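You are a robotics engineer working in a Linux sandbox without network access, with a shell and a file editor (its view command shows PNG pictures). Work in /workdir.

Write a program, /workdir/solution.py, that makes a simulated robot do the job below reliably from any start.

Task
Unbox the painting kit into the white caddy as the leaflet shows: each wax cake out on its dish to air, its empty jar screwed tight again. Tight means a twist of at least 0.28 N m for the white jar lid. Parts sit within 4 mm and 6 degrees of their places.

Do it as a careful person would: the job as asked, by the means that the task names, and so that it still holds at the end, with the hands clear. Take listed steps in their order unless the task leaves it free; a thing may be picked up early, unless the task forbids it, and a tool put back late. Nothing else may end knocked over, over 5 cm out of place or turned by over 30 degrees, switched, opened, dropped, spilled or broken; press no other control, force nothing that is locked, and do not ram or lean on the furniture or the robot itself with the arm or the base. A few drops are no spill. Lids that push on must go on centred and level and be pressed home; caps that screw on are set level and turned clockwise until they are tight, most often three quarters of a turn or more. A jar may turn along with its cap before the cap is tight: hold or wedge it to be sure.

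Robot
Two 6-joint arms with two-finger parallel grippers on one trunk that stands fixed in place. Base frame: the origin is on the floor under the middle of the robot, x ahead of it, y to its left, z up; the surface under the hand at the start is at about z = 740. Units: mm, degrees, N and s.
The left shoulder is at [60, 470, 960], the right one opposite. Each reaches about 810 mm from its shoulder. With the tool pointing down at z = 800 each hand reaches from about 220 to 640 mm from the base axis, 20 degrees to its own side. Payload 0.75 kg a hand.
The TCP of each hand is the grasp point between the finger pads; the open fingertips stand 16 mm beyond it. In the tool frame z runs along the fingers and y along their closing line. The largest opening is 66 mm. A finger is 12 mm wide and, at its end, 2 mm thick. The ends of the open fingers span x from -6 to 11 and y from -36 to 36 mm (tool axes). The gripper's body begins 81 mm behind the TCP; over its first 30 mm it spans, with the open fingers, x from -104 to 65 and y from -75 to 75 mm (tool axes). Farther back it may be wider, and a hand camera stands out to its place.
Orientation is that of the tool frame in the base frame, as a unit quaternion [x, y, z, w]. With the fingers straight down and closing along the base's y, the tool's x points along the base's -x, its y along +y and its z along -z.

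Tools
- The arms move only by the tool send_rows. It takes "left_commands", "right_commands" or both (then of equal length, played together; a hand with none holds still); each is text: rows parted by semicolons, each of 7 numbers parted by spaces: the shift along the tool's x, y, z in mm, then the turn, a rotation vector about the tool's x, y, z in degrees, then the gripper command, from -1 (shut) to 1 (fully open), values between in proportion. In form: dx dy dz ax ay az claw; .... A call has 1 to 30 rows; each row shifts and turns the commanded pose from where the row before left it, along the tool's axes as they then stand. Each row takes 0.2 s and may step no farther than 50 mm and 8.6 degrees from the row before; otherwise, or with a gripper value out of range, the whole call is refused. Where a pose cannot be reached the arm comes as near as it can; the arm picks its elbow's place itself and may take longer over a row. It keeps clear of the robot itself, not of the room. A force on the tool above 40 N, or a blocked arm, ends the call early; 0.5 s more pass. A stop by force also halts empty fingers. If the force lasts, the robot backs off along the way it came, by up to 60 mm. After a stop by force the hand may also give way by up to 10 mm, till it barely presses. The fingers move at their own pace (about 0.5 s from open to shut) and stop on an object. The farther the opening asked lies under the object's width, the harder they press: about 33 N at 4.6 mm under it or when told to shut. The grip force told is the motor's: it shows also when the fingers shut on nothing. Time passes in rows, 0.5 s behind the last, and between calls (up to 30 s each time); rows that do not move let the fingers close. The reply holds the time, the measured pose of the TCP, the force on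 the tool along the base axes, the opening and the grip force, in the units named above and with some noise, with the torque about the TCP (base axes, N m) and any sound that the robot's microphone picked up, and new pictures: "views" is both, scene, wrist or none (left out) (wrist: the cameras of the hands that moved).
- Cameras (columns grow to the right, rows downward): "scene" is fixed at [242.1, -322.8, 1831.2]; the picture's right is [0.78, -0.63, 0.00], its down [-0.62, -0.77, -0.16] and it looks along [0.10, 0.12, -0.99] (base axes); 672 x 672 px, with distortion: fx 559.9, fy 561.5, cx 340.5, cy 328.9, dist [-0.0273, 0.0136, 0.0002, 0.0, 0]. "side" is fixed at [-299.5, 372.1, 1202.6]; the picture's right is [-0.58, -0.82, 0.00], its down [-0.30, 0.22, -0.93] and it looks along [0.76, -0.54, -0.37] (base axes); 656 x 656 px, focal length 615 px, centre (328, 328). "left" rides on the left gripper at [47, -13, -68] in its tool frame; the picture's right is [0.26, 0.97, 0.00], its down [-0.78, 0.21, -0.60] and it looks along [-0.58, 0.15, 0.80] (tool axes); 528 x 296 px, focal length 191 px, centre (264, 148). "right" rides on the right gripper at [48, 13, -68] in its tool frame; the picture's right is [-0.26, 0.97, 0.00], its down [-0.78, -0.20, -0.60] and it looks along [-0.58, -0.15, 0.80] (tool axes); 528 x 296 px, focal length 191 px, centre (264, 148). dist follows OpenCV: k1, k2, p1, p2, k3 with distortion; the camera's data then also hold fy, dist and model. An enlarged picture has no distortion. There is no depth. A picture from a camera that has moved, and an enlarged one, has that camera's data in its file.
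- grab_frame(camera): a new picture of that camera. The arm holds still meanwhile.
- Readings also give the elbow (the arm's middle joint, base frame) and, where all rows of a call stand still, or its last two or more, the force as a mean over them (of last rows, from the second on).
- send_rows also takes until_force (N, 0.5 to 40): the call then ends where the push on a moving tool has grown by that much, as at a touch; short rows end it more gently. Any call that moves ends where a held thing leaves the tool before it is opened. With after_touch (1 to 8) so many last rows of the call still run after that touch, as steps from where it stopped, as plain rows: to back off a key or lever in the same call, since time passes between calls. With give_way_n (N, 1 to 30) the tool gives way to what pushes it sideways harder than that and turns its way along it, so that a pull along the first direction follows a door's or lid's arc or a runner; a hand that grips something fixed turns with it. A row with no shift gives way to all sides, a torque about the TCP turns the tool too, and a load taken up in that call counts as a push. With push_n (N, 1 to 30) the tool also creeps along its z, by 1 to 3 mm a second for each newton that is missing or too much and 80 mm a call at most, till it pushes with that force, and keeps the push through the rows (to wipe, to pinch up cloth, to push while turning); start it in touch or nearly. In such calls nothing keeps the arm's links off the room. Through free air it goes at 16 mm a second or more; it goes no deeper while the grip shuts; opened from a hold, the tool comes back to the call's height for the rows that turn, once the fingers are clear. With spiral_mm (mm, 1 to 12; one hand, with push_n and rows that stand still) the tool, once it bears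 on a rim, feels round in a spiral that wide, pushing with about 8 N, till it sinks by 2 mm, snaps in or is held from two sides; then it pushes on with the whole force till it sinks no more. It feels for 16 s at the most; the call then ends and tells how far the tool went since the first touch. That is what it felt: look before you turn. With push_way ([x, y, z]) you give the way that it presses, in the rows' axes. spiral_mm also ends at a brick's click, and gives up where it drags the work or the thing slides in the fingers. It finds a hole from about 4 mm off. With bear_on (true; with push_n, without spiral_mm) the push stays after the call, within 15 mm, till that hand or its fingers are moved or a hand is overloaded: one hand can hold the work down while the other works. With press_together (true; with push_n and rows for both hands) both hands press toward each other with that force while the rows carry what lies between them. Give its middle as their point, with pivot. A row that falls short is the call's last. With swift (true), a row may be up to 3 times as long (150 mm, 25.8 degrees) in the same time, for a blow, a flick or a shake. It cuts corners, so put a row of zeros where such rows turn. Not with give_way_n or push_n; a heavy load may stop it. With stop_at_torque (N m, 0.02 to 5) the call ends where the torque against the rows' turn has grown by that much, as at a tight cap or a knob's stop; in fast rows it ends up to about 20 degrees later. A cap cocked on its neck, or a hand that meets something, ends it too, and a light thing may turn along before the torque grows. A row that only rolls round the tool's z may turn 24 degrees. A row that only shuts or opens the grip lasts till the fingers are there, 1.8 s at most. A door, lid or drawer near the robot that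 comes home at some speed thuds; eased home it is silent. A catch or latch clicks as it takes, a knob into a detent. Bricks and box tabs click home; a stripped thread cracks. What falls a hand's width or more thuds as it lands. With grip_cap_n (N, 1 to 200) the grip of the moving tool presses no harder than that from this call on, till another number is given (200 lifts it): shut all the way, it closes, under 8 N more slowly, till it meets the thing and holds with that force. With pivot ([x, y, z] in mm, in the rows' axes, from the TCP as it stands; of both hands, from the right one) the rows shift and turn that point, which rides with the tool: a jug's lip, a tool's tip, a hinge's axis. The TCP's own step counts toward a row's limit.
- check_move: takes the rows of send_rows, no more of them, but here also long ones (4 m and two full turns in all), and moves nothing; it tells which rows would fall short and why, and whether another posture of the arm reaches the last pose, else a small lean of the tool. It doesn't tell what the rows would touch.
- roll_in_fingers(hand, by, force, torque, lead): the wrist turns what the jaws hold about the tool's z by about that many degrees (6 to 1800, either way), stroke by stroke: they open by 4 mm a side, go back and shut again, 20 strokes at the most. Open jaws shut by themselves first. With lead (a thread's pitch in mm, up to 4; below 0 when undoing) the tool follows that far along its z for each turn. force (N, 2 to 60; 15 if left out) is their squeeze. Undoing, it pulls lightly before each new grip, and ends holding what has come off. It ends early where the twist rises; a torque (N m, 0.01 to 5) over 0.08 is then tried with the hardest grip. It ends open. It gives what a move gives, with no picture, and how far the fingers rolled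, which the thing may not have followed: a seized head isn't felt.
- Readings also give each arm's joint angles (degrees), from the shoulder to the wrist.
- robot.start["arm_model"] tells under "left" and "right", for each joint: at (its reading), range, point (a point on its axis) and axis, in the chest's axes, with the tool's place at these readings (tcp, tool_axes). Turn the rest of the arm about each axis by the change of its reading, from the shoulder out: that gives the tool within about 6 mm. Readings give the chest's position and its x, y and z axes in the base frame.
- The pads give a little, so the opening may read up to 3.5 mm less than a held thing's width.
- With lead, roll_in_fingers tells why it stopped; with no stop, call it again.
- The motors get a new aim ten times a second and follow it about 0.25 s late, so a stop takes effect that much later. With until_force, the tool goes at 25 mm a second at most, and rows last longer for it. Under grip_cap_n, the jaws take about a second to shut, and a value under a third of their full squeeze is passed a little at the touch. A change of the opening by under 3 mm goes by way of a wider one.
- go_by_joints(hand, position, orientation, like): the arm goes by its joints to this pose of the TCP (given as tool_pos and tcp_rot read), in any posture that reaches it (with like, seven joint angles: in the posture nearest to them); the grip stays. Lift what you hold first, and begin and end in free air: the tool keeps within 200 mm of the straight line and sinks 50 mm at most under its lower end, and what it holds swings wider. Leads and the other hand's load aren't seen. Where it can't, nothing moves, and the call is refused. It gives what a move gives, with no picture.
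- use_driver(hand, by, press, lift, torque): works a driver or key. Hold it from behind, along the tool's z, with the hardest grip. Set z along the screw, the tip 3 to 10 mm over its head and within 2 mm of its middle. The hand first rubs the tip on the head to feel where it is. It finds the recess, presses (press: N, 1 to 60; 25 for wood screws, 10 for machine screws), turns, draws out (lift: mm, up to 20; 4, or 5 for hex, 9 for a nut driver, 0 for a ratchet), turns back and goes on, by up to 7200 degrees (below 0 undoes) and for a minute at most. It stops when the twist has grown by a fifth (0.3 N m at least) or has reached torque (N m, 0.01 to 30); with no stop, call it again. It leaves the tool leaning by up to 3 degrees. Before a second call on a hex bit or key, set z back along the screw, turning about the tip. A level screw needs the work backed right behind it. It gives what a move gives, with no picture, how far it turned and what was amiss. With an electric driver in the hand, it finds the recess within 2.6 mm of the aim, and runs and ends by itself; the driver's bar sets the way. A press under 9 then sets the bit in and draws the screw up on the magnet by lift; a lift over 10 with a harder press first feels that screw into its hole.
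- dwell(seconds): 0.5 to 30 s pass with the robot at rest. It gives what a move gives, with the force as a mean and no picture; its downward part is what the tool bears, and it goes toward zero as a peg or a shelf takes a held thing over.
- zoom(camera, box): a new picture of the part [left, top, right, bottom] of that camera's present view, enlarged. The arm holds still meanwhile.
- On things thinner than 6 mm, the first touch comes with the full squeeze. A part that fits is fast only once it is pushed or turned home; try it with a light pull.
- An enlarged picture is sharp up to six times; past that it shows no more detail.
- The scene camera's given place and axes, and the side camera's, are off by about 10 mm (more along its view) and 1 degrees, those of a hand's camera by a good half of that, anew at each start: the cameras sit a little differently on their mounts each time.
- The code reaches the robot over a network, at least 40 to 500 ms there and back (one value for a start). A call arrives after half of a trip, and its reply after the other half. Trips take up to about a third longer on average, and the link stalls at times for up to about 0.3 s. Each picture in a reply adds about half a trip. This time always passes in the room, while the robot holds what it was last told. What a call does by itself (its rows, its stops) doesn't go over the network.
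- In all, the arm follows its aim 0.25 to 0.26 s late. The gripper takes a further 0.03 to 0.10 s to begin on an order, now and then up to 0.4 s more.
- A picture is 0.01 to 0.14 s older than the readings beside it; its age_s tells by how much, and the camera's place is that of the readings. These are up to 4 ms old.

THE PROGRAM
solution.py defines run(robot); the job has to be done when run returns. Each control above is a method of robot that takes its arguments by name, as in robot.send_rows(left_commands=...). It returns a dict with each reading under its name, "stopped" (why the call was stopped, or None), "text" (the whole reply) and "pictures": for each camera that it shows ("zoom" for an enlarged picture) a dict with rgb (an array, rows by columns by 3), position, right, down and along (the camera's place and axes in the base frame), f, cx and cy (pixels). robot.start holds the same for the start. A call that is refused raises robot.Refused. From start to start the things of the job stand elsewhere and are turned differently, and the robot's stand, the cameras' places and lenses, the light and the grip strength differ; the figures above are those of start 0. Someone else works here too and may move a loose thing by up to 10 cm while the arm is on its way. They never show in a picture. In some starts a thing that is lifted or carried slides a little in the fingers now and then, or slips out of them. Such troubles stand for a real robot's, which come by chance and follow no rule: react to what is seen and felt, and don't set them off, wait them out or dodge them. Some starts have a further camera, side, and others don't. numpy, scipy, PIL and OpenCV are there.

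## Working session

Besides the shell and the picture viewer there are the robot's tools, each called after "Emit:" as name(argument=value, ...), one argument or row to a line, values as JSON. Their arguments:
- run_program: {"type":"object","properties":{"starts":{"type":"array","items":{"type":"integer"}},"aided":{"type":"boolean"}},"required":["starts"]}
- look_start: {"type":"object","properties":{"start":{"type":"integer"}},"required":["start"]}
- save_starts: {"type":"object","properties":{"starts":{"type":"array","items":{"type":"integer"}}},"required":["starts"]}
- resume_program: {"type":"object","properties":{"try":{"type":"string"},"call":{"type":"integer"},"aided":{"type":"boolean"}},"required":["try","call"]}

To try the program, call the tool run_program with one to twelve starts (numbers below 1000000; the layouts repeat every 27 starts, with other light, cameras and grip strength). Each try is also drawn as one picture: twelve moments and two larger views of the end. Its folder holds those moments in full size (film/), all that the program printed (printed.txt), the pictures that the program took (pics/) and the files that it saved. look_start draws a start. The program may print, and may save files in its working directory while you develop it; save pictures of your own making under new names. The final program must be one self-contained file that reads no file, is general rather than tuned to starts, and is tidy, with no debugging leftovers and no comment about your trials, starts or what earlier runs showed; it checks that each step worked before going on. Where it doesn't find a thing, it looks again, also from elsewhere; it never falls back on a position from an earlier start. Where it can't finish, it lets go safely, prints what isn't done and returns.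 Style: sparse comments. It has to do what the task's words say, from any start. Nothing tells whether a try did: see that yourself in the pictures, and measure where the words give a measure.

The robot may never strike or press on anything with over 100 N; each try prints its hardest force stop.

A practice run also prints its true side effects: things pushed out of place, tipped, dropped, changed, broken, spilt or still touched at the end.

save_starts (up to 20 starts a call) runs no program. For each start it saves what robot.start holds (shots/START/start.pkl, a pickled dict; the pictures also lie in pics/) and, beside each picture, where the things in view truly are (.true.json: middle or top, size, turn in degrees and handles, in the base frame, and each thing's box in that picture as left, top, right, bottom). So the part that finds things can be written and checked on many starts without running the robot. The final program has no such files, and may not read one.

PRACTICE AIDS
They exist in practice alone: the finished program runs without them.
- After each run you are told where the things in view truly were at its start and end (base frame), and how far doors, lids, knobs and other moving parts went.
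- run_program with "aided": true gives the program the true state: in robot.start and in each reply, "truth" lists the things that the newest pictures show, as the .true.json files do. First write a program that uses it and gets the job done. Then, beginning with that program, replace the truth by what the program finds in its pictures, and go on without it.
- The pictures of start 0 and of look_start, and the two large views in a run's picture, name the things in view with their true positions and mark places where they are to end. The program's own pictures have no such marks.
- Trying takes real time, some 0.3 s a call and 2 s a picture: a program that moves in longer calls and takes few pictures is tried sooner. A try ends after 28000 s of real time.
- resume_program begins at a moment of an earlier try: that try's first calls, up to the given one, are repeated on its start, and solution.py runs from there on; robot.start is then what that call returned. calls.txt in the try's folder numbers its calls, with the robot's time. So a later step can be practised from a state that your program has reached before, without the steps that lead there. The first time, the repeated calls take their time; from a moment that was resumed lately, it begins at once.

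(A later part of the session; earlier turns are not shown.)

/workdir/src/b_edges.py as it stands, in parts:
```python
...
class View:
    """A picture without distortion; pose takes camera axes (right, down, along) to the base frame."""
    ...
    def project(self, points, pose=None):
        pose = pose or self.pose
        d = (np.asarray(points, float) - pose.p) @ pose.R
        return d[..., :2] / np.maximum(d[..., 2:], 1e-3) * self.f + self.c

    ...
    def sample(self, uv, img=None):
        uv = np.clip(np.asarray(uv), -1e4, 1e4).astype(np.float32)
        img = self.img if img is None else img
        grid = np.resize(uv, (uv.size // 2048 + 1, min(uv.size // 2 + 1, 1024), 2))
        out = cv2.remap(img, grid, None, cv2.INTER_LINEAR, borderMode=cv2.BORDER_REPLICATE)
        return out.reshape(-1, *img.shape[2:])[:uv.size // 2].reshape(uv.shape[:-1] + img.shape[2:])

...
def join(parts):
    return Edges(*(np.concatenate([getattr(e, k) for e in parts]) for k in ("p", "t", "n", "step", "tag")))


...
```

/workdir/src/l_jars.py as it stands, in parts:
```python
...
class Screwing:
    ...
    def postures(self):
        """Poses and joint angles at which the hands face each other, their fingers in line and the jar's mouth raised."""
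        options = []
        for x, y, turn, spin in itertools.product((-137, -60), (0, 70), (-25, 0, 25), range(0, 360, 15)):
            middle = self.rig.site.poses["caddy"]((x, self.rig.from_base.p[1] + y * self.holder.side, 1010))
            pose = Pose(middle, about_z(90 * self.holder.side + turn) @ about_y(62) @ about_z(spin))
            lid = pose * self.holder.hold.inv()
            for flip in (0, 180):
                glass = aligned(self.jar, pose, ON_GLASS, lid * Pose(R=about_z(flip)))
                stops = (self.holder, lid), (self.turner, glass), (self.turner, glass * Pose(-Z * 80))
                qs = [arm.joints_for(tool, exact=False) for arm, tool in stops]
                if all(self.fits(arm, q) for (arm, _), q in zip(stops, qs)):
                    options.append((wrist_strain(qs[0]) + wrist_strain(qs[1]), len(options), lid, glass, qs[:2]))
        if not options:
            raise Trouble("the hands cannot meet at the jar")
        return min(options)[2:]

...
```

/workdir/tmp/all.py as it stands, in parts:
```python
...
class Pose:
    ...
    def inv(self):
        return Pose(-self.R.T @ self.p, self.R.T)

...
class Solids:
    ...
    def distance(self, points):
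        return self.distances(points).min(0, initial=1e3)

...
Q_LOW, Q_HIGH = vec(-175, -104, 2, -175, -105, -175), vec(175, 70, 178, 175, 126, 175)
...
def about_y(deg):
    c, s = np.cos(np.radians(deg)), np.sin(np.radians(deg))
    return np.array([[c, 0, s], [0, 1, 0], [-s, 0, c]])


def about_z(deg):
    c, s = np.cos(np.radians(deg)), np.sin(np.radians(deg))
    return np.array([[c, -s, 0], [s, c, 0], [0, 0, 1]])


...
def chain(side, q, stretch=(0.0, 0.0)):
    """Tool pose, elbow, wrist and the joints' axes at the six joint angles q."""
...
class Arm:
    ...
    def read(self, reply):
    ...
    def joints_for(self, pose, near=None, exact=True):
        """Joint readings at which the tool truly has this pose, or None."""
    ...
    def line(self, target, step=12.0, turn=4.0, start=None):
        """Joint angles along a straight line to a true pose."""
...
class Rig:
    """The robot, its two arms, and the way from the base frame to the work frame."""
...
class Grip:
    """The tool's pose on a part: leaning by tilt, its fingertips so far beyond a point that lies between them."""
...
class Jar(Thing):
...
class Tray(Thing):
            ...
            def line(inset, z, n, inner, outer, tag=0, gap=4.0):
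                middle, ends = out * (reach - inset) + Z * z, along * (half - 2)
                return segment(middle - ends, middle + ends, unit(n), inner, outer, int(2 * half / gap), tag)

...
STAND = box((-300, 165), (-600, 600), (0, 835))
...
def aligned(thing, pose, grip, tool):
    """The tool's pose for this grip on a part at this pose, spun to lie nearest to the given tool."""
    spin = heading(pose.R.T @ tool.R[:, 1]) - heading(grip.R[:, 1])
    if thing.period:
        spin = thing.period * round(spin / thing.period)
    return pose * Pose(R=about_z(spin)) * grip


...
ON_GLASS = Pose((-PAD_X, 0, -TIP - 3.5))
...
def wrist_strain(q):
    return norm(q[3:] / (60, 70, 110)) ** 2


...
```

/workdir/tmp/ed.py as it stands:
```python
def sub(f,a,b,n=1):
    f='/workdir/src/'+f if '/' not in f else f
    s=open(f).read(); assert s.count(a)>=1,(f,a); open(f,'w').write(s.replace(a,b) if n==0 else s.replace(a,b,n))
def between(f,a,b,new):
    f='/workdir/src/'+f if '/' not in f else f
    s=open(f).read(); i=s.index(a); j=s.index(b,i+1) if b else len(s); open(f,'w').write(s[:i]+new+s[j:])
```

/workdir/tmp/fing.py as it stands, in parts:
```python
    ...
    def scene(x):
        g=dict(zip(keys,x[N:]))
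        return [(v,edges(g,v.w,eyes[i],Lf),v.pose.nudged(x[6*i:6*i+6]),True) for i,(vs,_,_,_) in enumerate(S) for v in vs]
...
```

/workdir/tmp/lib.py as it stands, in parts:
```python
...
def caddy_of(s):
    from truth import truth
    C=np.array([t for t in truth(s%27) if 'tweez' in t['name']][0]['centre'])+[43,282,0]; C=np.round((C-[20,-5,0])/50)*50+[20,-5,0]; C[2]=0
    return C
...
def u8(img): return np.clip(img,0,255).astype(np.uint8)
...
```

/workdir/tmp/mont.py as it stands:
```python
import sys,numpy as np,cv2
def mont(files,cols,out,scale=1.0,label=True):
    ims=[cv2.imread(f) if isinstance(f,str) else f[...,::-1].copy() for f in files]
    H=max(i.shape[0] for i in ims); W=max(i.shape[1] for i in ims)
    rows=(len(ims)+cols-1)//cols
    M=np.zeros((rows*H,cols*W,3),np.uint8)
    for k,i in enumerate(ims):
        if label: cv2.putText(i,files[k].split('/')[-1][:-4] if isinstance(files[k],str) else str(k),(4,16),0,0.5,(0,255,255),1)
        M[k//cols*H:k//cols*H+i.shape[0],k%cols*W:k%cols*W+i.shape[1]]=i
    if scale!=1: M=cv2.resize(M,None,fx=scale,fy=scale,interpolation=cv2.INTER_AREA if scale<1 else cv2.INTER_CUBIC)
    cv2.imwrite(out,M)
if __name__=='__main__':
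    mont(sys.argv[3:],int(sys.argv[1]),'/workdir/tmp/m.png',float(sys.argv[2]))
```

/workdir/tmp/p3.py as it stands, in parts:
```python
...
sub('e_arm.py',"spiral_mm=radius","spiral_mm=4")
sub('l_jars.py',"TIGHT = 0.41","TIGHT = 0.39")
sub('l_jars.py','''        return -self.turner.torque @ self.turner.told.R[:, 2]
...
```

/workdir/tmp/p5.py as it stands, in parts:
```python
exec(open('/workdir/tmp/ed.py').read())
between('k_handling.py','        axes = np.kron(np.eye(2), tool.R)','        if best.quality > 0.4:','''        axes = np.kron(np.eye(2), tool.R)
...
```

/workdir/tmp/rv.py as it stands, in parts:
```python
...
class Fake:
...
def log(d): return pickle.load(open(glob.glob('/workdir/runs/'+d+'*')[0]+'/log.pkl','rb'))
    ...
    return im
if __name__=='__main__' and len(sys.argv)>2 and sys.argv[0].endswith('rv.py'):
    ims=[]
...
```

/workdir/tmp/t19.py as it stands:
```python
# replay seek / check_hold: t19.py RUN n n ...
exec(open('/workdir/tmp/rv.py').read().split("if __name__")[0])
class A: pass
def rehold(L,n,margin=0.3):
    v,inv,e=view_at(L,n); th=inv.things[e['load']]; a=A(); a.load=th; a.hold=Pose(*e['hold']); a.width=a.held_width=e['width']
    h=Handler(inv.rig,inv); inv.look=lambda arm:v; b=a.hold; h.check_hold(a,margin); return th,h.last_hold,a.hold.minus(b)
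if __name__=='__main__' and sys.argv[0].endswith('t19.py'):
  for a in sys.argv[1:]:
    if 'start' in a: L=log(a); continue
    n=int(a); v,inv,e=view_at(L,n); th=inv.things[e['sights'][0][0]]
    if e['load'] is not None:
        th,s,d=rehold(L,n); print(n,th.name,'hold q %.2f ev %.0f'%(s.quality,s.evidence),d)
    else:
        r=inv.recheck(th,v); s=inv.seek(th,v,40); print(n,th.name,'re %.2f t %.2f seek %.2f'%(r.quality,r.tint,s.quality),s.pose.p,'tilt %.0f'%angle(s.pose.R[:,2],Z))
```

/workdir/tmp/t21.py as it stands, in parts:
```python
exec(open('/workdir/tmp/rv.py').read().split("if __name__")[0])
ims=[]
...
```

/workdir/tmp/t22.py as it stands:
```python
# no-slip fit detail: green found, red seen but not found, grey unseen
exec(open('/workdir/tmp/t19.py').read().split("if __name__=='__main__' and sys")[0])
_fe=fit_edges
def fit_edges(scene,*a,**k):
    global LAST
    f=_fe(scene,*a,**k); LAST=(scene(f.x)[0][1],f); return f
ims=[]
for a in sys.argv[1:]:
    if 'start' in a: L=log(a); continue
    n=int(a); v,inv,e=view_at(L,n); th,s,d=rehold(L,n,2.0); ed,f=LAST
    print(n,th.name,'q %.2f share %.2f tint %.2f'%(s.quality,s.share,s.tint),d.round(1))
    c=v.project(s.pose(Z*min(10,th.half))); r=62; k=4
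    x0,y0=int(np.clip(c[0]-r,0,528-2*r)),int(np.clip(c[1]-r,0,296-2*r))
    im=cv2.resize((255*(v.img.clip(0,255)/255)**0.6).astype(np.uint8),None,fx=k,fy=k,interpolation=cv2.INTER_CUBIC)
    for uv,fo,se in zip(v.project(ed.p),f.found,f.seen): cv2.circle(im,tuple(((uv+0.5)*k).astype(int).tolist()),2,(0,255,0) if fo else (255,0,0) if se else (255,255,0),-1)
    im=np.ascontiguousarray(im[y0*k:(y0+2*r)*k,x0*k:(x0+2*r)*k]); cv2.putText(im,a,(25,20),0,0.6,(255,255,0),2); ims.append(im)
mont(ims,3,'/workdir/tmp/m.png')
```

```bash
cd /workdir && cat tmp/lib.py | head -40; cat > tmp/t24.py <<'EOF'
exec(open('/workdir/tmp/rv.py').read().split("if __name__")[0])
rig=Rig(Fake()); jar=Jar()
def margin(arm,q):
    if q is None: return -99
    return min((q-Q_LOW).min(),(Q_HIGH-q).min(),abs(q[4])-10,(STAND.distance([chain(arm.side,q)[2]])[0]-60)/3+8)
for C in ((420,-55),(520,-105),(470,-155)):
  rig.from_base=Pose((-C[0],-C[1],0))
  for hn,tilt in (('left',12),('right',12),('left',52),('left',-32)):
    holder=rig.arms[hn]; turner=[a for a in rig.arms.values() if a is not holder][0]
    hold=Grip(Z*9.5,tilt,7,43).pose.inv(); out=[]
    for z in (1010,1060,1110):
      best=[]
      for x,y,turn,spin in itertools.product((-137,-60),(0,70),(-25,0,25),range(0,360,15)):
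        pose=Pose((x,rig.from_base.p[1]+y*holder.side,z),about_z(90*holder.side+turn)@about_y(62)@about_z(spin)); lid=pose*hold.inv()
        for flip in (0,180):
            glass=aligned(jar,pose,ON_GLASS,lid*Pose(R=about_z(flip)))
            stops=(holder,lid),(turner,glass),(turner,glass*Pose(-Z*80))
            qs=[a.joints_for(t,exact=False) for a,t in stops]; m=min(margin(a,q) for (a,_),q in zip(stops,qs))
            if m>8: best.append((round(wrist_strain(qs[0])+wrist_strain(qs[1]),1),round(m),x,y,turn))
      out.append('z%d n%d %s maxm %d'%(z,len(best),min(best) if best else '',max([b[1] for b in best],default=0)))
    print(C,hn,tilt,' | '.join(out).replace('np.float64',''))
EOF
python3 tmp/t24.py
```

```text
import glob,pickle
src=''.join(open(f).read() for f in sorted(glob.glob('/workdir/src/[a-y]_*.py')))
exec(compile(src,'/workdir/tmp/all.py','exec'),globals())
open('/workdir/tmp/all.py','w').write(src)
import sys; sys.path.insert(0,'/workdir/tmp')
from mont import mont
np.set_printoptions(suppress=True,linewidth=200,precision=2)
def draw(v,e,pose=None,ok=None,k=1,im=None):
    if im is None:
        im=np.clip(v.img,0,255).astype(np.uint8); im=cv2.resize(im,None,fx=k,fy=k,interpolation=cv2.INTER_CUBIC)
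    uv=(v.project(e.p if hasattr(e,'p') else e,pose)+0.5)*k-0.5
    for i,u in enumerate(uv):
        if np.abs(u).max()<5000: cv2.circle(im,tuple(int(round(a*16)) for a in u),14,(0,255,0) if ok is None or ok[i] else (255,0,0),-1,cv2.LINE_AA,4)
    return im
def caddy_of(s):
    from truth import truth
    C=np.array([t for t in truth(s%27) if 'tweez' in t['name']][0]['centre'])+[43,282,0]; C=np.round((C-[20,-5,0])/50)*50+[20,-5,0]; C[2]=0
    return C
def mosaic_of(d):
    K=pickle.load(open(d+'/keep.pkl','rb')); R=K['pose'][1]
    v=View(dict(rgb=K['img'],f=K['f'],cx=K['c'][0]+.5,cy=K['c'][1]+.5,position=K['pose'][0],right=R[:,0],down=R[:,1],along=R[:,2])); v.hidden=K['hidden'].astype(np.float32)
    return v
def u8(img): return np.clip(img,0,255).astype(np.uint8)
def show(im,name='m'): cv2.imwrite(f'/workdir/tmp/{name}.png',np.ascontiguousarray(u8(im)[...,::-1]))
(420, -55) left 12 z1010 n84 (3.7, 9, -60, 70, 0) maxm 9 | z1060 n166 (3.0, 10, -137, 70, 0) maxm 16 | z1110 n400 (2.7, 8, -137, 70, 25) maxm 24
(420, -55) right 12 z1010 n84 (3.7, 9, -60, 70, 0) maxm 9 | z1060 n166 (3.0, 10, -137, 70, 0) maxm 16 | z1110 n400 (2.7, 8, -137, 70, -25) maxm 24
(420, -55) left 52 z1010 n63 (2.4, 9, -60, 70, -25) maxm 9 | z1060 n129 (2.3, 11, -137, 70, -25) maxm 16 | z1110 n292 (2.2, 20, -137, 70, -25) maxm 24
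(420, -55) left -32 z1010 n70 (2.5, 9, -60, 70, -25) maxm 9 | z1060 n142 (2.5, 11, -137, 70, -25) maxm 16 | z1110 n342 (2.3, 13, -60, 70, 0) maxm 24
(520, -105) left 12 z1010 n188 (3.7, 10, -137, 70, 0) maxm 18 | z1060 n257 (3.5, 15, -137, 70, 0) maxm 23 | z1110 n314 (3.0, 9, -137, 70, 25) maxm 29
(520, -105) right 12 z1010 n188 (3.7, 10, -137, 70, 0) maxm 18 | z1060 n257 (3.5, 15, -137, 70, 0) maxm 23 | z1110 n314 (3.0, 9, -137, 70, -25) maxm 29
(520, -105) left 52 z1010 n130 (2.4, 11, -137, 70, -25) maxm 18 | z1060 n156 (2.4, 17, -137, 70, -25) maxm 23 | z1110 n217 (2.3, 25, -137, 70, -25) maxm 29
(520, -105) left -32 z1010 n152 (2.5, 11, -137, 70, -25) maxm 18 | z1060 n206 (2.3, 10, -60, 70, 0) maxm 23 | z1110 n254 (2.2, 14, -137, 70, 0) maxm 29
(470, -155) left 12 z1010 n82 (3.8, 12, -60, 70, 0) maxm 13 | z1060 n273 (3.2, 8, -60, 70, 25) maxm 19 | z1110 n380 (2.8, 8, -137, 70, 25) maxm 26
(470, -155) right 12 z1010 n82 (3.8, 12, -60, 70, 0) maxm 13 | z1060 n273 (3.2, 8, -60, 70, -25) maxm 19 | z1110 n380 (2.8, 8, -137, 70, -25) maxm 26
(470, -155) left 52 z1010 n56 (2.4, 13, -60, 70, -25) maxm 13 | z1060 n187 (2.3, 14, -137, 70, -25) maxm 19 | z1110 n261 (2.2, 22, -137, 70, -25) maxm 26
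(470, -155) left -32 z1010 n66 (2.5, 10, -60, 70, 0) maxm 13 | z1060 n220 (2.4, 19, -60, 70, -25) maxm 19 | z1110 n320 (2.2, 15, -60, 70, 0) maxm 26
```

```bash
cd /workdir && python3 - <<'EOF'
exec(open('/workdir/tmp/ed.py').read())
sub('l_jars.py','for x, y, turn, spin in itertools.product((-137, -60), (0, 70), (-25, 0, 25), range(0, 360, 15)):','for x, y, z, turn, spin in itertools.product((-137, -60), (0, 70), (1070, 1110), (-25, 0, 25), range(0, 360, 15)):')
sub('l_jars.py','self.holder.side, 1010))','self.holder.side, z))')
EOF
awk '/TRANSFER.*pink tube/{f=1} f' runs/025_start34/out.txt | grep -v "stops so far\|^     \|forearm" | sed -n '1,22p;38,100p' | cut -c1-190
```

```text
TRANSFER 226 t 396.5 real 564 pink tube right 40 40 [ 129.83 -350.96  775.99] -> [ 65. 105. 803.] final 0+1 q [ 21.  49.  72. -41.  65. -63.] [  51.   56.   52.  -22.   34. -139.]
  look 228 right  [ 0.36 -0.58  0.24 -0.08 -0.06  0.02] F [-5.7 -1.9  2.1]
  seek pink tube q 0.96 shown 1.00 tint 1.00 [ 130.23 -350.7   775.94] tilt 0.0 err [ 0.23  0.3  -0.06] true tilt 0 yaw 84.0 
  settle [-0.03 -0.38 -0.57] -> [-0.03 -0.38 -0.57 -0.23  0.09 -0.01] 0.3 in 0 F [-1.   0.3  1.8]
  settle [-0.67 -0.74  0.68] -> [-0.67 -0.74  0.68 -0.25 -0.02 -0.03] 0.5 in 0 F [-5.3 -1.4  1.6]
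  look 231 right  [ 0.25 -0.31 -0.01 -0.01  0.02 -0.08] F [-5.3 -1.4  1.6]
  seek pink tube q 0.89 shown 1.00 tint 1.00 [ 130.45 -350.86  775.47] tilt 0.1 err [ 0.45  0.14 -0.53] true tilt 0 yaw 84.0 
  settle [-0.67 -0.61  0.23] -> [-0.67 -0.61  0.23 -0.21  0.    0.05] 0.8 in 0 F [-5.3 -1.4  1.6]
  grip 232 (0, 20) 23.9 19.7 F [-0.8 -1.1  2. ]
  look 235 right  [-0.87  0.58  0.01 -0.   -0.   -0.1 ] F [0.  0.6 1.9]
  hold q 0.22 shown 0.51 d [0. 0. 0. 0. 0. 0.] w 23.9 [ 64.83 107.51 855.36] tilt 0.7 err [-0.17 -0.49  3.36] true tilt 2 yaw -176.0
  look 237 right  [-0.12 -0.09  0.17 -0.01 -0.03  0.01] F [1.7 0.8 2.4]
  hold q 0.80 shown 0.49 d [-3.88 -0.11 -0.28  0.22 -7.32  0.3 ] w 23.9 [ 61.76 102.87 830.84] tilt 7.5 err [-3.24 -1.13  1.84] true tilt 1 yaw -177.0
  ease False (24.7, 0.8) (-6.2 -3.7 27.6 F0) (-3.1 -1.7 25.6 F4) (0.1 0.1 25.9 F5) (0.1 -0.1 25.9 F-1) (-0.3 -0.3 25.7 F0) (0.5 0.2 25.6 F0) (1.7 0.9 25.6 F1) (0.4 0.2 25.5 F1) (0.2 0.2 25.4
   ! 252 send_rows ['the right tool went since the first touch: [-1.5, -1.1, -1.6]']
  FELT 18 [-1.75 -1.37 -1.64  1.12  0.16  1.32] [0.  0.2 0.6]
  ease False (24.7, 0.8) (-1.5 0.4 23.5 F1) (-0.4 -0.3 23.8 F1) (-0.7 0.9 23.8 F3) (0.1 1.4 23.7 F4) (0.2 1.5 23.8 F3) (0.2 1.1 23.7 F5) (0.2 0.9 23.7 F5) (0.4 1.1 23.6 F5)
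  look 263 right  [-0.06 -0.01 -0.24 -0.08  0.03  0.01] F [-1.9 -3.1  2. ]
  hold q 0.33 shown 0.65 d [0. 0. 0. 0. 0. 0.] w 23.9 [ 65.29 105.07 836.16] tilt 0.3 err [-3.71 -1.93  0.16] true tilt 9 yaw -178.0
  ease False (24.7, 0.8) (0.5 0.1 33.1 F0) (-1.1 0.2 26.2 F1) (-1.1 0.4 26.2 F1) (-1.0 0.5 26.2 F2) (0.5 -0.0 26.2 F1) (1.8 -0.2 25.3 F1) (0.3 -1.9 24.2 F2) (0.8 0.9 24.3 F1) (0.5 -0.1 23.6 
   ! 276 send_rows ['the right tool went since the first touch: [-1.6, -1.1, -1.4]']
  FELT 18 [-1.27 -1.62 -1.1  -0.12  0.49  0.17] [ 2.1  4.4 -0.1]
  hold q 0.61 shown 0.62 d [ 0.05 -0.06 -0.09 -0.04  0.01 -0.02] w 23.9 [ 130.3  -351.71  800.16] tilt 0.1 err [-0.7   5.29  0.16] true tilt 12 yaw 78.0
  look 347 right  [ 0.41 -0.2   0.24 -0.05 -0.06 -0.08] F [-0.1  0.5  2.4]
  hold q 0.68 shown 0.62 d [ 0.04 -0.05 -0.11 -0.03  0.02 -0.02] w 23.9 [ 132.35 -350.74  783.92] tilt 0.2 err [-0.65  5.26  0.92] true tilt 12 yaw 79.0
  ease False (-0.3, 2.0) (1.6 0.4 7.9 F0) (0.8 1.1 2.9 F1) (0.9 0.9 2.5 F4) (0.8 0.4 2.2 F7)
  grip 351 (36.9,) 36.9 0.0 F [-3.  -0.5  1.7]
  look 353 right NOT FIXED [0. 0. 0. 0. 0. 0.] F [ 1.8  0.3 -4.7]
  seek pink tube q 0.47 shown 0.68 tint 0.90 [ 134.53 -378.6   761.5 ] tilt 90.0 err [-28.47   4.4    8.5 ] true tilt 90 yaw 86.0 
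SURVEY 363 t 592.9 C [470. -55.   0.] []
TRANSFER 363 t 592.9 real 1015 pink tube right 19 16 [ 163.08 -383.99  752.5 ] -> [-137.   -60.   761.5]  1+0 q [   7.   47.   77.  -15.   40. -156.] [ 45.  32. 105.  26.  37.  98.]
  look 365 right  [-0.14 -0.32  0.34 -0.05 -0.01  0.09] F [-5.4 -1.   1.7]
  seek pink tube q 0.74 shown 1.00 tint 0.99 [ 163.06 -383.46  752.45] tilt 90.0 err [ 0.06 -0.46 -0.55] true tilt 90 yaw 86.0 
  settle [-0.18 -0.6  -0.91] -> [-0.18 -0.6  -0.91 -0.06  0.2  -0.07] 0.5 in 0 F [-4.6  0.2  0.5]
  settle [-1.79 -1.08 -1.57] -> [ 0.61  0.8   1.19  0.08 -0.23  0.24] 0.6 in 1 F [-4.4  0.   1.4]
  look 369 right NOT FIXED [0. 0. 0. 0. 0. 0.] F [-4.4  0.   1.4]
  seek pink tube q 0.81 shown 1.00 tint 0.96 [ 163.49 -383.15  752.42] tilt 90.1 err [ 0.49 -0.15 -0.58] true tilt 90 yaw 86.0 
  settle [1.08 1.19 1.16] -> [ 0.35 -0.19  0.99 -0.51 -0.04 -0.3 ] 1.0 in 3 F [-2.7 -0.4  0.9]
  grip 373 (0, 20) 23.9 17.7 F [-4.5  0.   1.5]
  look 377 right  [-0.54  0.34 -0.31 -0.07  0.07  0.13] F [-1.4 -0.9  1.7]
  hold q 0.58 shown 0.82 d [-0.36  0.04  0.06 -0.02 -0.01  0.08] w 23.9 [-137.83  -60.85  783.61] tilt 90.1 err [ 0.17 -0.85 -0.39] true tilt 90 yaw 24.0
  look 379 right  [-0.09 -0.13 -0.07 -0.05  0.01 -0.03] F [-1.1 -1.4  1.3]
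  hold q 0.60 shown 0.82 d [-0.02  0.01  0.11 -0.01 -0.04  0.04] w 23.9 [-137.41  -61.36  766.86] tilt 90.4 err [-0.41 -0.36 -0.14] true tilt 90 yaw 26.0
  ease True (-0.3, 2.0) (-0.3 -1.3 5.1 F0) (-0.6 -0.4 2.8 F2) (-1.0 -0.8 0.4 F2)
  grip 382 (36,) 35.7 0.0 F [ 0.2 -0.6  1.6]
  look 384 right  [ 0.01  0.22 -0.17  0.02  0.02  0.07] F [ 0.5  0.  -2.9]
  seek pink tube q 0.79 shown 1.00 tint 1.00 [-137.37  -60.27  761.43] tilt 89.9 err [-0.37 -0.27  0.43] true tilt 90 yaw 24.0 
  => down [ 0.46  0.07 89.92]
TRANSFER 384 t 652.8 real 1083 pink tube left -30 60 [-137.37  -60.27  761.43] -> [ 65. 105. 803.] final 3+1 q [66. 51. 70. -2. 30. -4.] [28. 55. 67. 71. 55. 69.]
  look 388 left  [ 0.17 -0.54 -0.55 -0.12 -0.1   0.11] F [-2.9  5.1  2.3]
  seek pink tube q 0.88 shown 1.00 tint 0.99 [-137.09  -61.17  761.28] tilt 90.1 err [-0.09 -1.17  0.28] true tilt 90 yaw 24.0 
  settle [-0.31  1.5  -2.59] -> [-0.7   0.27 -0.42  0.29 -0.1  -0.09] 0.6 in 1 F [ 0.2 -1.2  2. ]
  settle [-0.92  1.5  -1.93] -> [-0.92  1.5  -1.93  0.03  0.03  0.18] 1.0 in 0 F [-2.7  5.2  2. ]
  look 392 left  [ 0.06  0.01  0.18 -0.03  0.02 -0.01] F [-2.7  5.2  2. ]
  seek pink tube q 0.88 shown 1.00 tint 0.71 [-136.71  -61.46  761.28] tilt 90.1 err [ 0.29 -1.46  0.28] true tilt 90 yaw 24.0 
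  settle [-0.62  1.21 -2.12] -> [ 0.04  0.01 -0.69 -0.23 -0.16  0.05] 0.7 in 1 F [ 1.  -1.1  1. ]
  grip 394 (0, 20) 23.9 18.8 F [-0.8  1.   2.3]
  look 397 left  [-0.64 -0.24 -0.23  0.1  -0.1   0.2 ] F [-3.9  1.6  0.9]
  hold q 0.78 shown 0.47 d [-0.14  0.04 -0.19  0.01  0.04 -0.  ] w 23.9 [ 66.09 106.67 852.67] tilt 0.2 err [-0.91 -0.33 -0.33] true tilt 0 yaw 99.0
  look 399 left  [ 0.03 -0.23  0.16 -0.02 -0.09  0.1 ] F [-4.3  3.7  2.6]
  hold q 0.65 shown 0.34 d [ 0.07  0.02 -0.07  0.01  0.02  0.01] w 23.9 [ 64.53 104.62 835.26] tilt 0.3 err [-0.47 -0.38 -0.74] true tilt 1 yaw 98.0
  ease True (24.7, 0.8) (-0.6 0.0 31.8 F0) (3.6 -1.5 29.2 F2) (2.1 0.7 25.6 F2) (-0.7 0.6 24.4 F1) (-0.4 -0.4 25.6 F2) (-0.8 -0.5 23.0 F1) (1.0 -0.1 21.8 F1) (1.1 -0.1 15.9 F2) (0.1 -0.6 9.3
  grip 410 (37,) 36.9 0.1 F [-4.   2.7  2.4]
  look 412 left  [-0.21 -0.1   0.14  0.06  0.01  0.07] F [ 5.9 -4.4 -2.9]
  seek pink tube q 0.91 shown 0.57 tint 1.00 [ 64.32 105.3  802.92] tilt 0.1 err [-0.68 -0.7  -0.08] true tilt 0 yaw 98.0 
  => placed [0.75 0.08 0.07]
TRANSFER 412 t 696.1 real 1150 blue tube right -30 60 [ -66.26 -440.15  752.5 ] -> [  65. -105.  803.] final 9+1 q [ -24.   31.  115.   36.   51. -139.] [ 52.  55.  67. -60.  74. -57.]
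  look 417 right  [ 0.17  0.75  0.56 -0.27 -0.01  0.25] F [-1.9  1.4  2.5]
  seek blue tube q 0.90 shown 1.00 tint 0.94 [ -64.47 -439.97  752.45] tilt 90.0 err [0.53 1.03 0.45] true tilt 90 yaw 178.0 
TROUBLE 417 Replan the blue tube is not where it was thought to be
TRANSFER 417 t 714.5 real 1171 blue tube right -30 60 [ -64.47 -439.97  752.45] -> [  65. -105.  803.] final 8+1 q [ -25.   31.  117.   39.   49. -137.] [ 52.  55.  67. -60.  74. -57.]
  look 419 right  [ 0.38  0.17 -0.13 -0.03  0.03 -0.02] F [ 4.8 -0.2 -2.5]
  seek blue tube q 0.91 shown 1.00 tint 0.94 [ -63.91 -439.88  752.43] tilt 90.0 err [1.09 1.12 0.43] true tilt 90 yaw 178.0 
  settle [-1.42 -2.97 -1.56] -> [-0.11 -3.34  0.75 -0.03  0.08 -0.42] 2.6 in 3 F [1.4 2.2 1.2]
  settle [-1.04 -3.41 -0.93] -> [-0.03 -2.52  0.33  0.07 -0.19 -0.47] 1.3 in 3 F [-2.9  5.1  2.5]
  look 428 right NOT FIXED [0. 0. 0. 0. 0. 0.] F [-2.9  5.1  2.5]
  seek blue tube q 0.84 shown 0.95 tint 1.00 [ -63.77 -440.33  752.23] tilt 90.1 err [1.23 0.67 0.23] true tilt 90 yaw 178.0 
  settle [ 0.17 -2.98  0.11] -> [-0.   -3.69 -0.22 -0.29 -0.   -0.67] 3.4 in 3 F [-2.1  5.2  2.8]
  grip 432 (0, 20) 23.9 19.8 F [-2.1  6.   3. ]
TROUBLE 435 Trouble the right arm was stopped on its way
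TROUBLE 438 Trouble the right arm was stopped on its way
TROUBLE 441 Trouble the right arm was stopped on its way
TROUBLE 444 Trouble the right arm was stopped on its way
  grip 447 (33.9,) 33.8 0.0 F [-1.5 -1.1  1. ]
SURVEY 458 t 770.1 C [470. -55.   0.] []
```

```bash
cd /workdir && python3 tmp/t22.py 025_start34 235 237 263 345 347 397; ls runs/025_start34 runs/025_start34/film; ls runs/025_start34/pics | head -8; grep -n "forearm" runs/025_start34/out.txt | sed -n '15,17p' | cut -c1-400
```

```text
235 pink tube q 0.22 share 0.41 tint 0.25 [0. 0. 0. 0. 0. 0.]
237 pink tube q 0.29 share 0.29 tint 0.63 [0. 0. 0. 0. 0. 0.]
263 pink tube q 0.33 share 0.51 tint 0.34 [0. 0. 0. 0. 0. 0.]
345 pink tube q 0.61 share 0.61 tint 1.00 [ 0.1 -0.1 -0.1 -0.   0.  -0. ]
347 pink tube q 0.68 share 0.68 tint 1.00 [ 0.  -0.1 -0.1 -0.   0.  -0. ]
397 pink tube q 0.78 share 0.78 tint 0.94 [-0.1  0.  -0.2  0.   0.  -0. ]
runs/025_start34:
calls.txt
film
film.png
keep.pkl
log.pkl
out.txt
pics
printed.txt
solution.py

runs/025_start34/film:
00_0s.png
01_54s.png
02_82s.png
03_132s.png
04_190s.png
05_239s.png
06_333s.png
07_417s.png
08_593s.png
09_811s.png
10_878s.png
11_941s.png
000_left.json
000_left.png
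000_right.json
000_right.png
000_scene.json
000_scene.png
000_side.json
000_side.png
284:   ! 434 send_rows ['the right forearm leant on something, up to 15 N', 'stops so far: 1', 'stopped in row 4 (right hand): the arm was blocked; the commanded pose is now the measured one']
287:   ! 436 send_rows ['the right forearm leant on something, up to 15 N', 'stops so far: 1']
288:   ! 437 send_rows ['the right forearm leant on something, up to 20 N', 'stops so far: 2', 'stopped in row 4 (right hand): the arm was blocked (forearm on something outside); the commanded pose is now the measured one']
```

View /workdir/tmp/m.png

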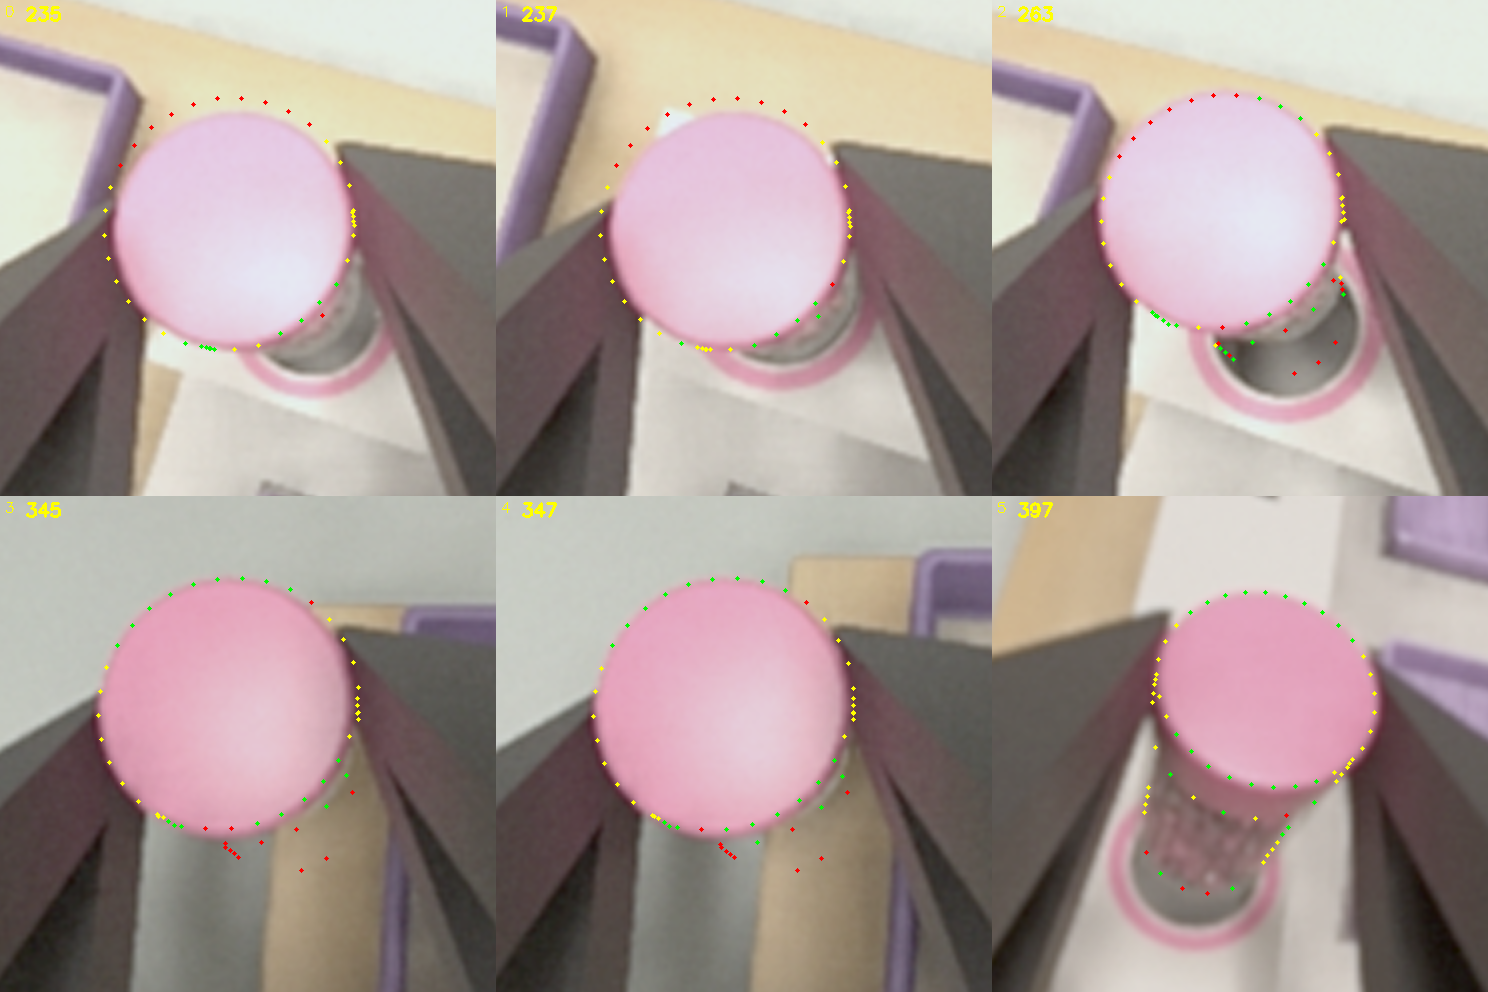

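View /workdir/runs/025_start34/film.png

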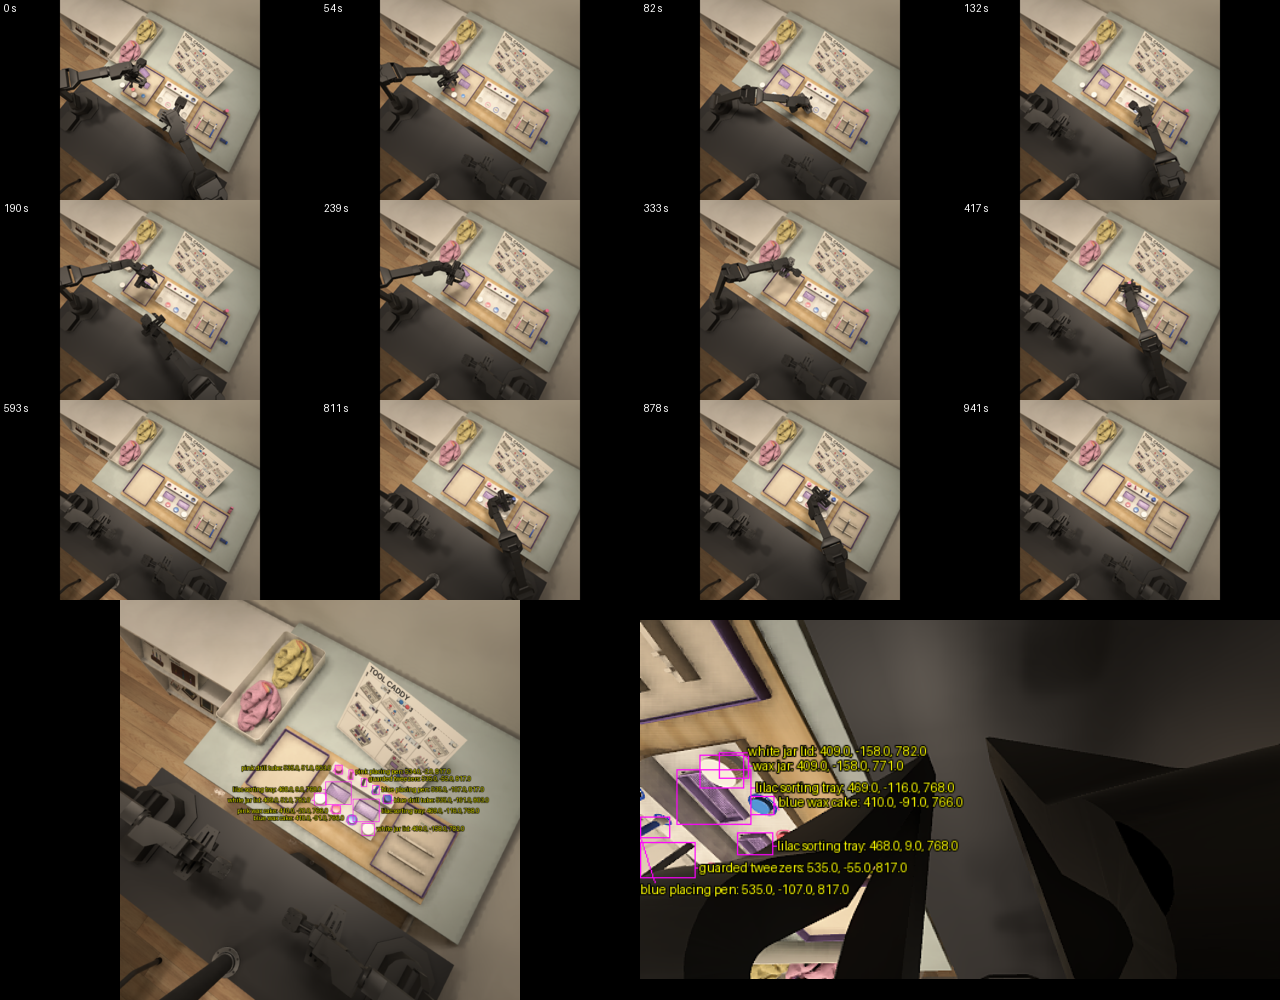

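```bash
cd /workdir && python3 - <<'EOF'
exec(open('/workdir/tmp/rv.py').read().split("if __name__")[0])
L=log('025_start34')
for n in (417,418,420,427,432,434,437,440,443):
    q=L[n-1]['q']['right']; t,e,w,_=chain(-1,q); print(n,q.round(),'elbow',e.round(),'wrist',w.round(),'tcp',t.p.round())
ims=[cv2.imread('runs/025_start34/pics/000_%s.png'%k)[...,::-1] for k in ('scene','side')]
ims=[np.ascontiguousarray((255*(cv2.resize(i,(740,740))/255)**0.7).astype(np.uint8)) for i in ims]
mont(ims,2,'/workdir/tmp/m.png')
EOF
```

```text
417 [ -24.   25.  115.   34.   56. -135.] elbow [ 224. -542. 1208.] wrist [ 403. -621.  979.] tcp [ 409. -522.  805.]
418 [ -24.   24.  117.   36.   55. -133.] elbow [ 222. -543. 1209.] wrist [ 395. -621.  977.] tcp [ 408. -521.  805.]
420 [ -25.   27.  117.   38.   51. -135.] elbow [ 232. -548. 1201.] wrist [ 391. -621.  958.] tcp [ 408. -523.  784.]
427 [ -25.   31.  117.   39.   49. -137.] elbow [ 246. -555. 1188.] wrist [ 392. -622.  934.] tcp [ 407. -523.  760.]
432 [ -25.   31.  117.   40.   49. -138.] elbow [ 246. -555. 1187.] wrist [ 392. -622.  934.] tcp [ 407. -523.  761.]
434 [ -25.   23.  118.   37.   53. -134.] elbow [ 215. -541. 1214.] wrist [ 390. -621.  984.] tcp [ 412. -524.  810.]
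437 [ -24.   21.  117.   36.   56. -132.] elbow [ 209. -538. 1218.] wrist [ 392. -621.  995.] tcp [ 409. -523.  822.]
440 [ -24.   19.  116.   34.   59. -129.] elbow [ 199. -533. 1225.] wrist [ 394. -621. 1015.] tcp [ 408. -522.  841.]
443 [ -24.   16.  115.   33.   62. -126.] elbow [ 189. -528. 1231.] wrist [ 395. -621. 1034.] tcp [ 409. -522.  860.]
```

View /workdir/tmp/m.png

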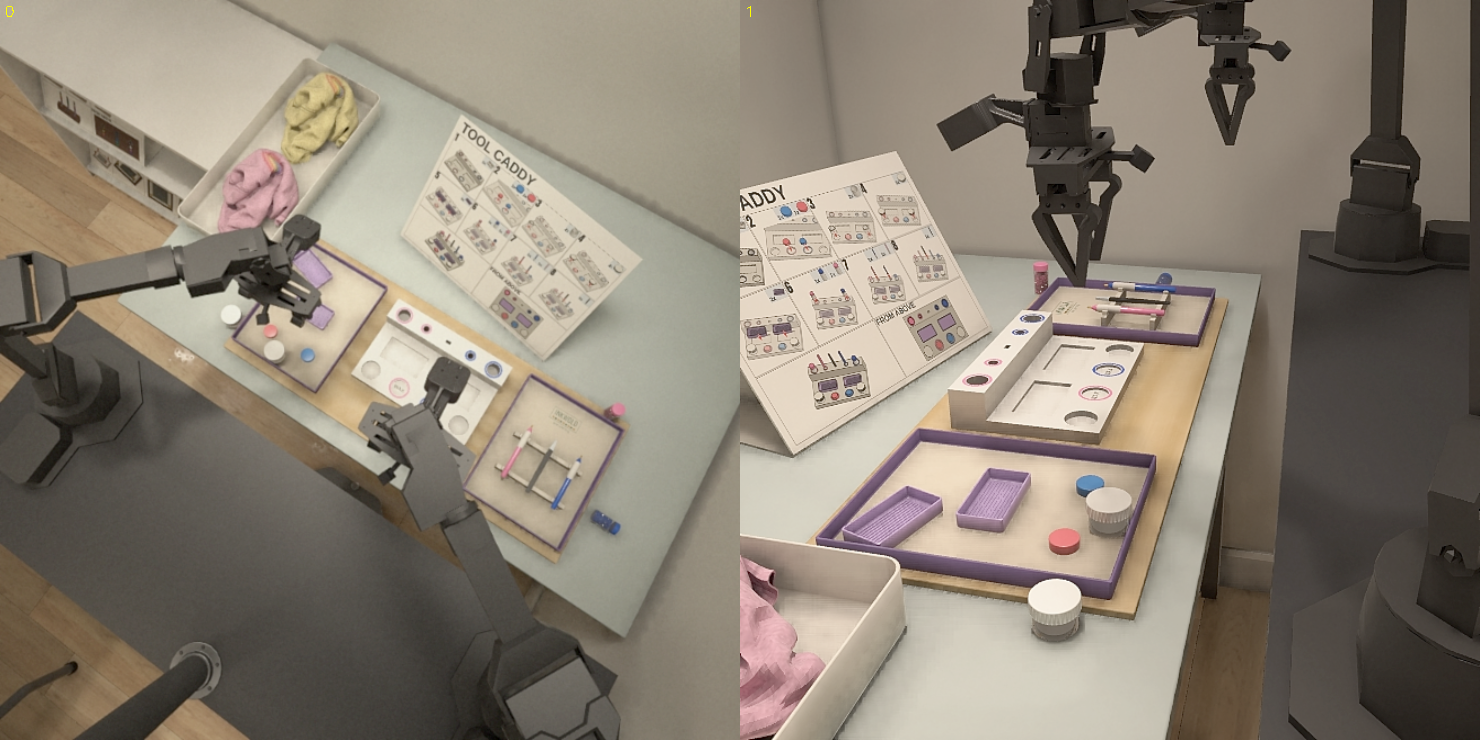

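```bash
cd /workdir && python3 - <<'EOF'
exec(open('/workdir/tmp/rv.py').read().split("if __name__")[0])
ims=[]
ds=['runs/025_start%d/pics'%s for s in (29,34,35,36,37,43)]+['shots/%d/pics'%s for s in (1,5,6,11,13,20)]
import json
for d in ds:
    s=int(''.join(c for c in d.split('/')[1].split('start')[-1] if c.isdigit())); C=caddy_of(s)
    f=sorted(glob.glob(d+'/*scene.png'))[0]; j=json.load(open(f[:-4]+'.json')); j['rgb']=cv2.imread(f)[...,::-1]; j.setdefault('f',j.get('fx')); v=View(j)
    g=np.mgrid[700:-500:-3.2,800:-800:-3.2,740:741].transpose(1,2,3,0)[:,:,0]+C
    im=u8(255*(v.sample(v.project(g))/255).clip(0,1)**0.7)
    for y in (-600,600): cv2.line(im,(int((800-y)/3.2),0),(int((800-y)/3.2),400),(255,0,0),1)
    cv2.line(im,(0,int((700-450)/3.2)),(500,int((700-450)/3.2)),(255,0,0),1)
    cv2.putText(im,f'{s} {C[:2]}',(25,20),0,0.6,(255,255,0),2); ims.append(im)
mont(ims,3,'/workdir/tmp/m.png')
EOF
```

```text
(no output)
```

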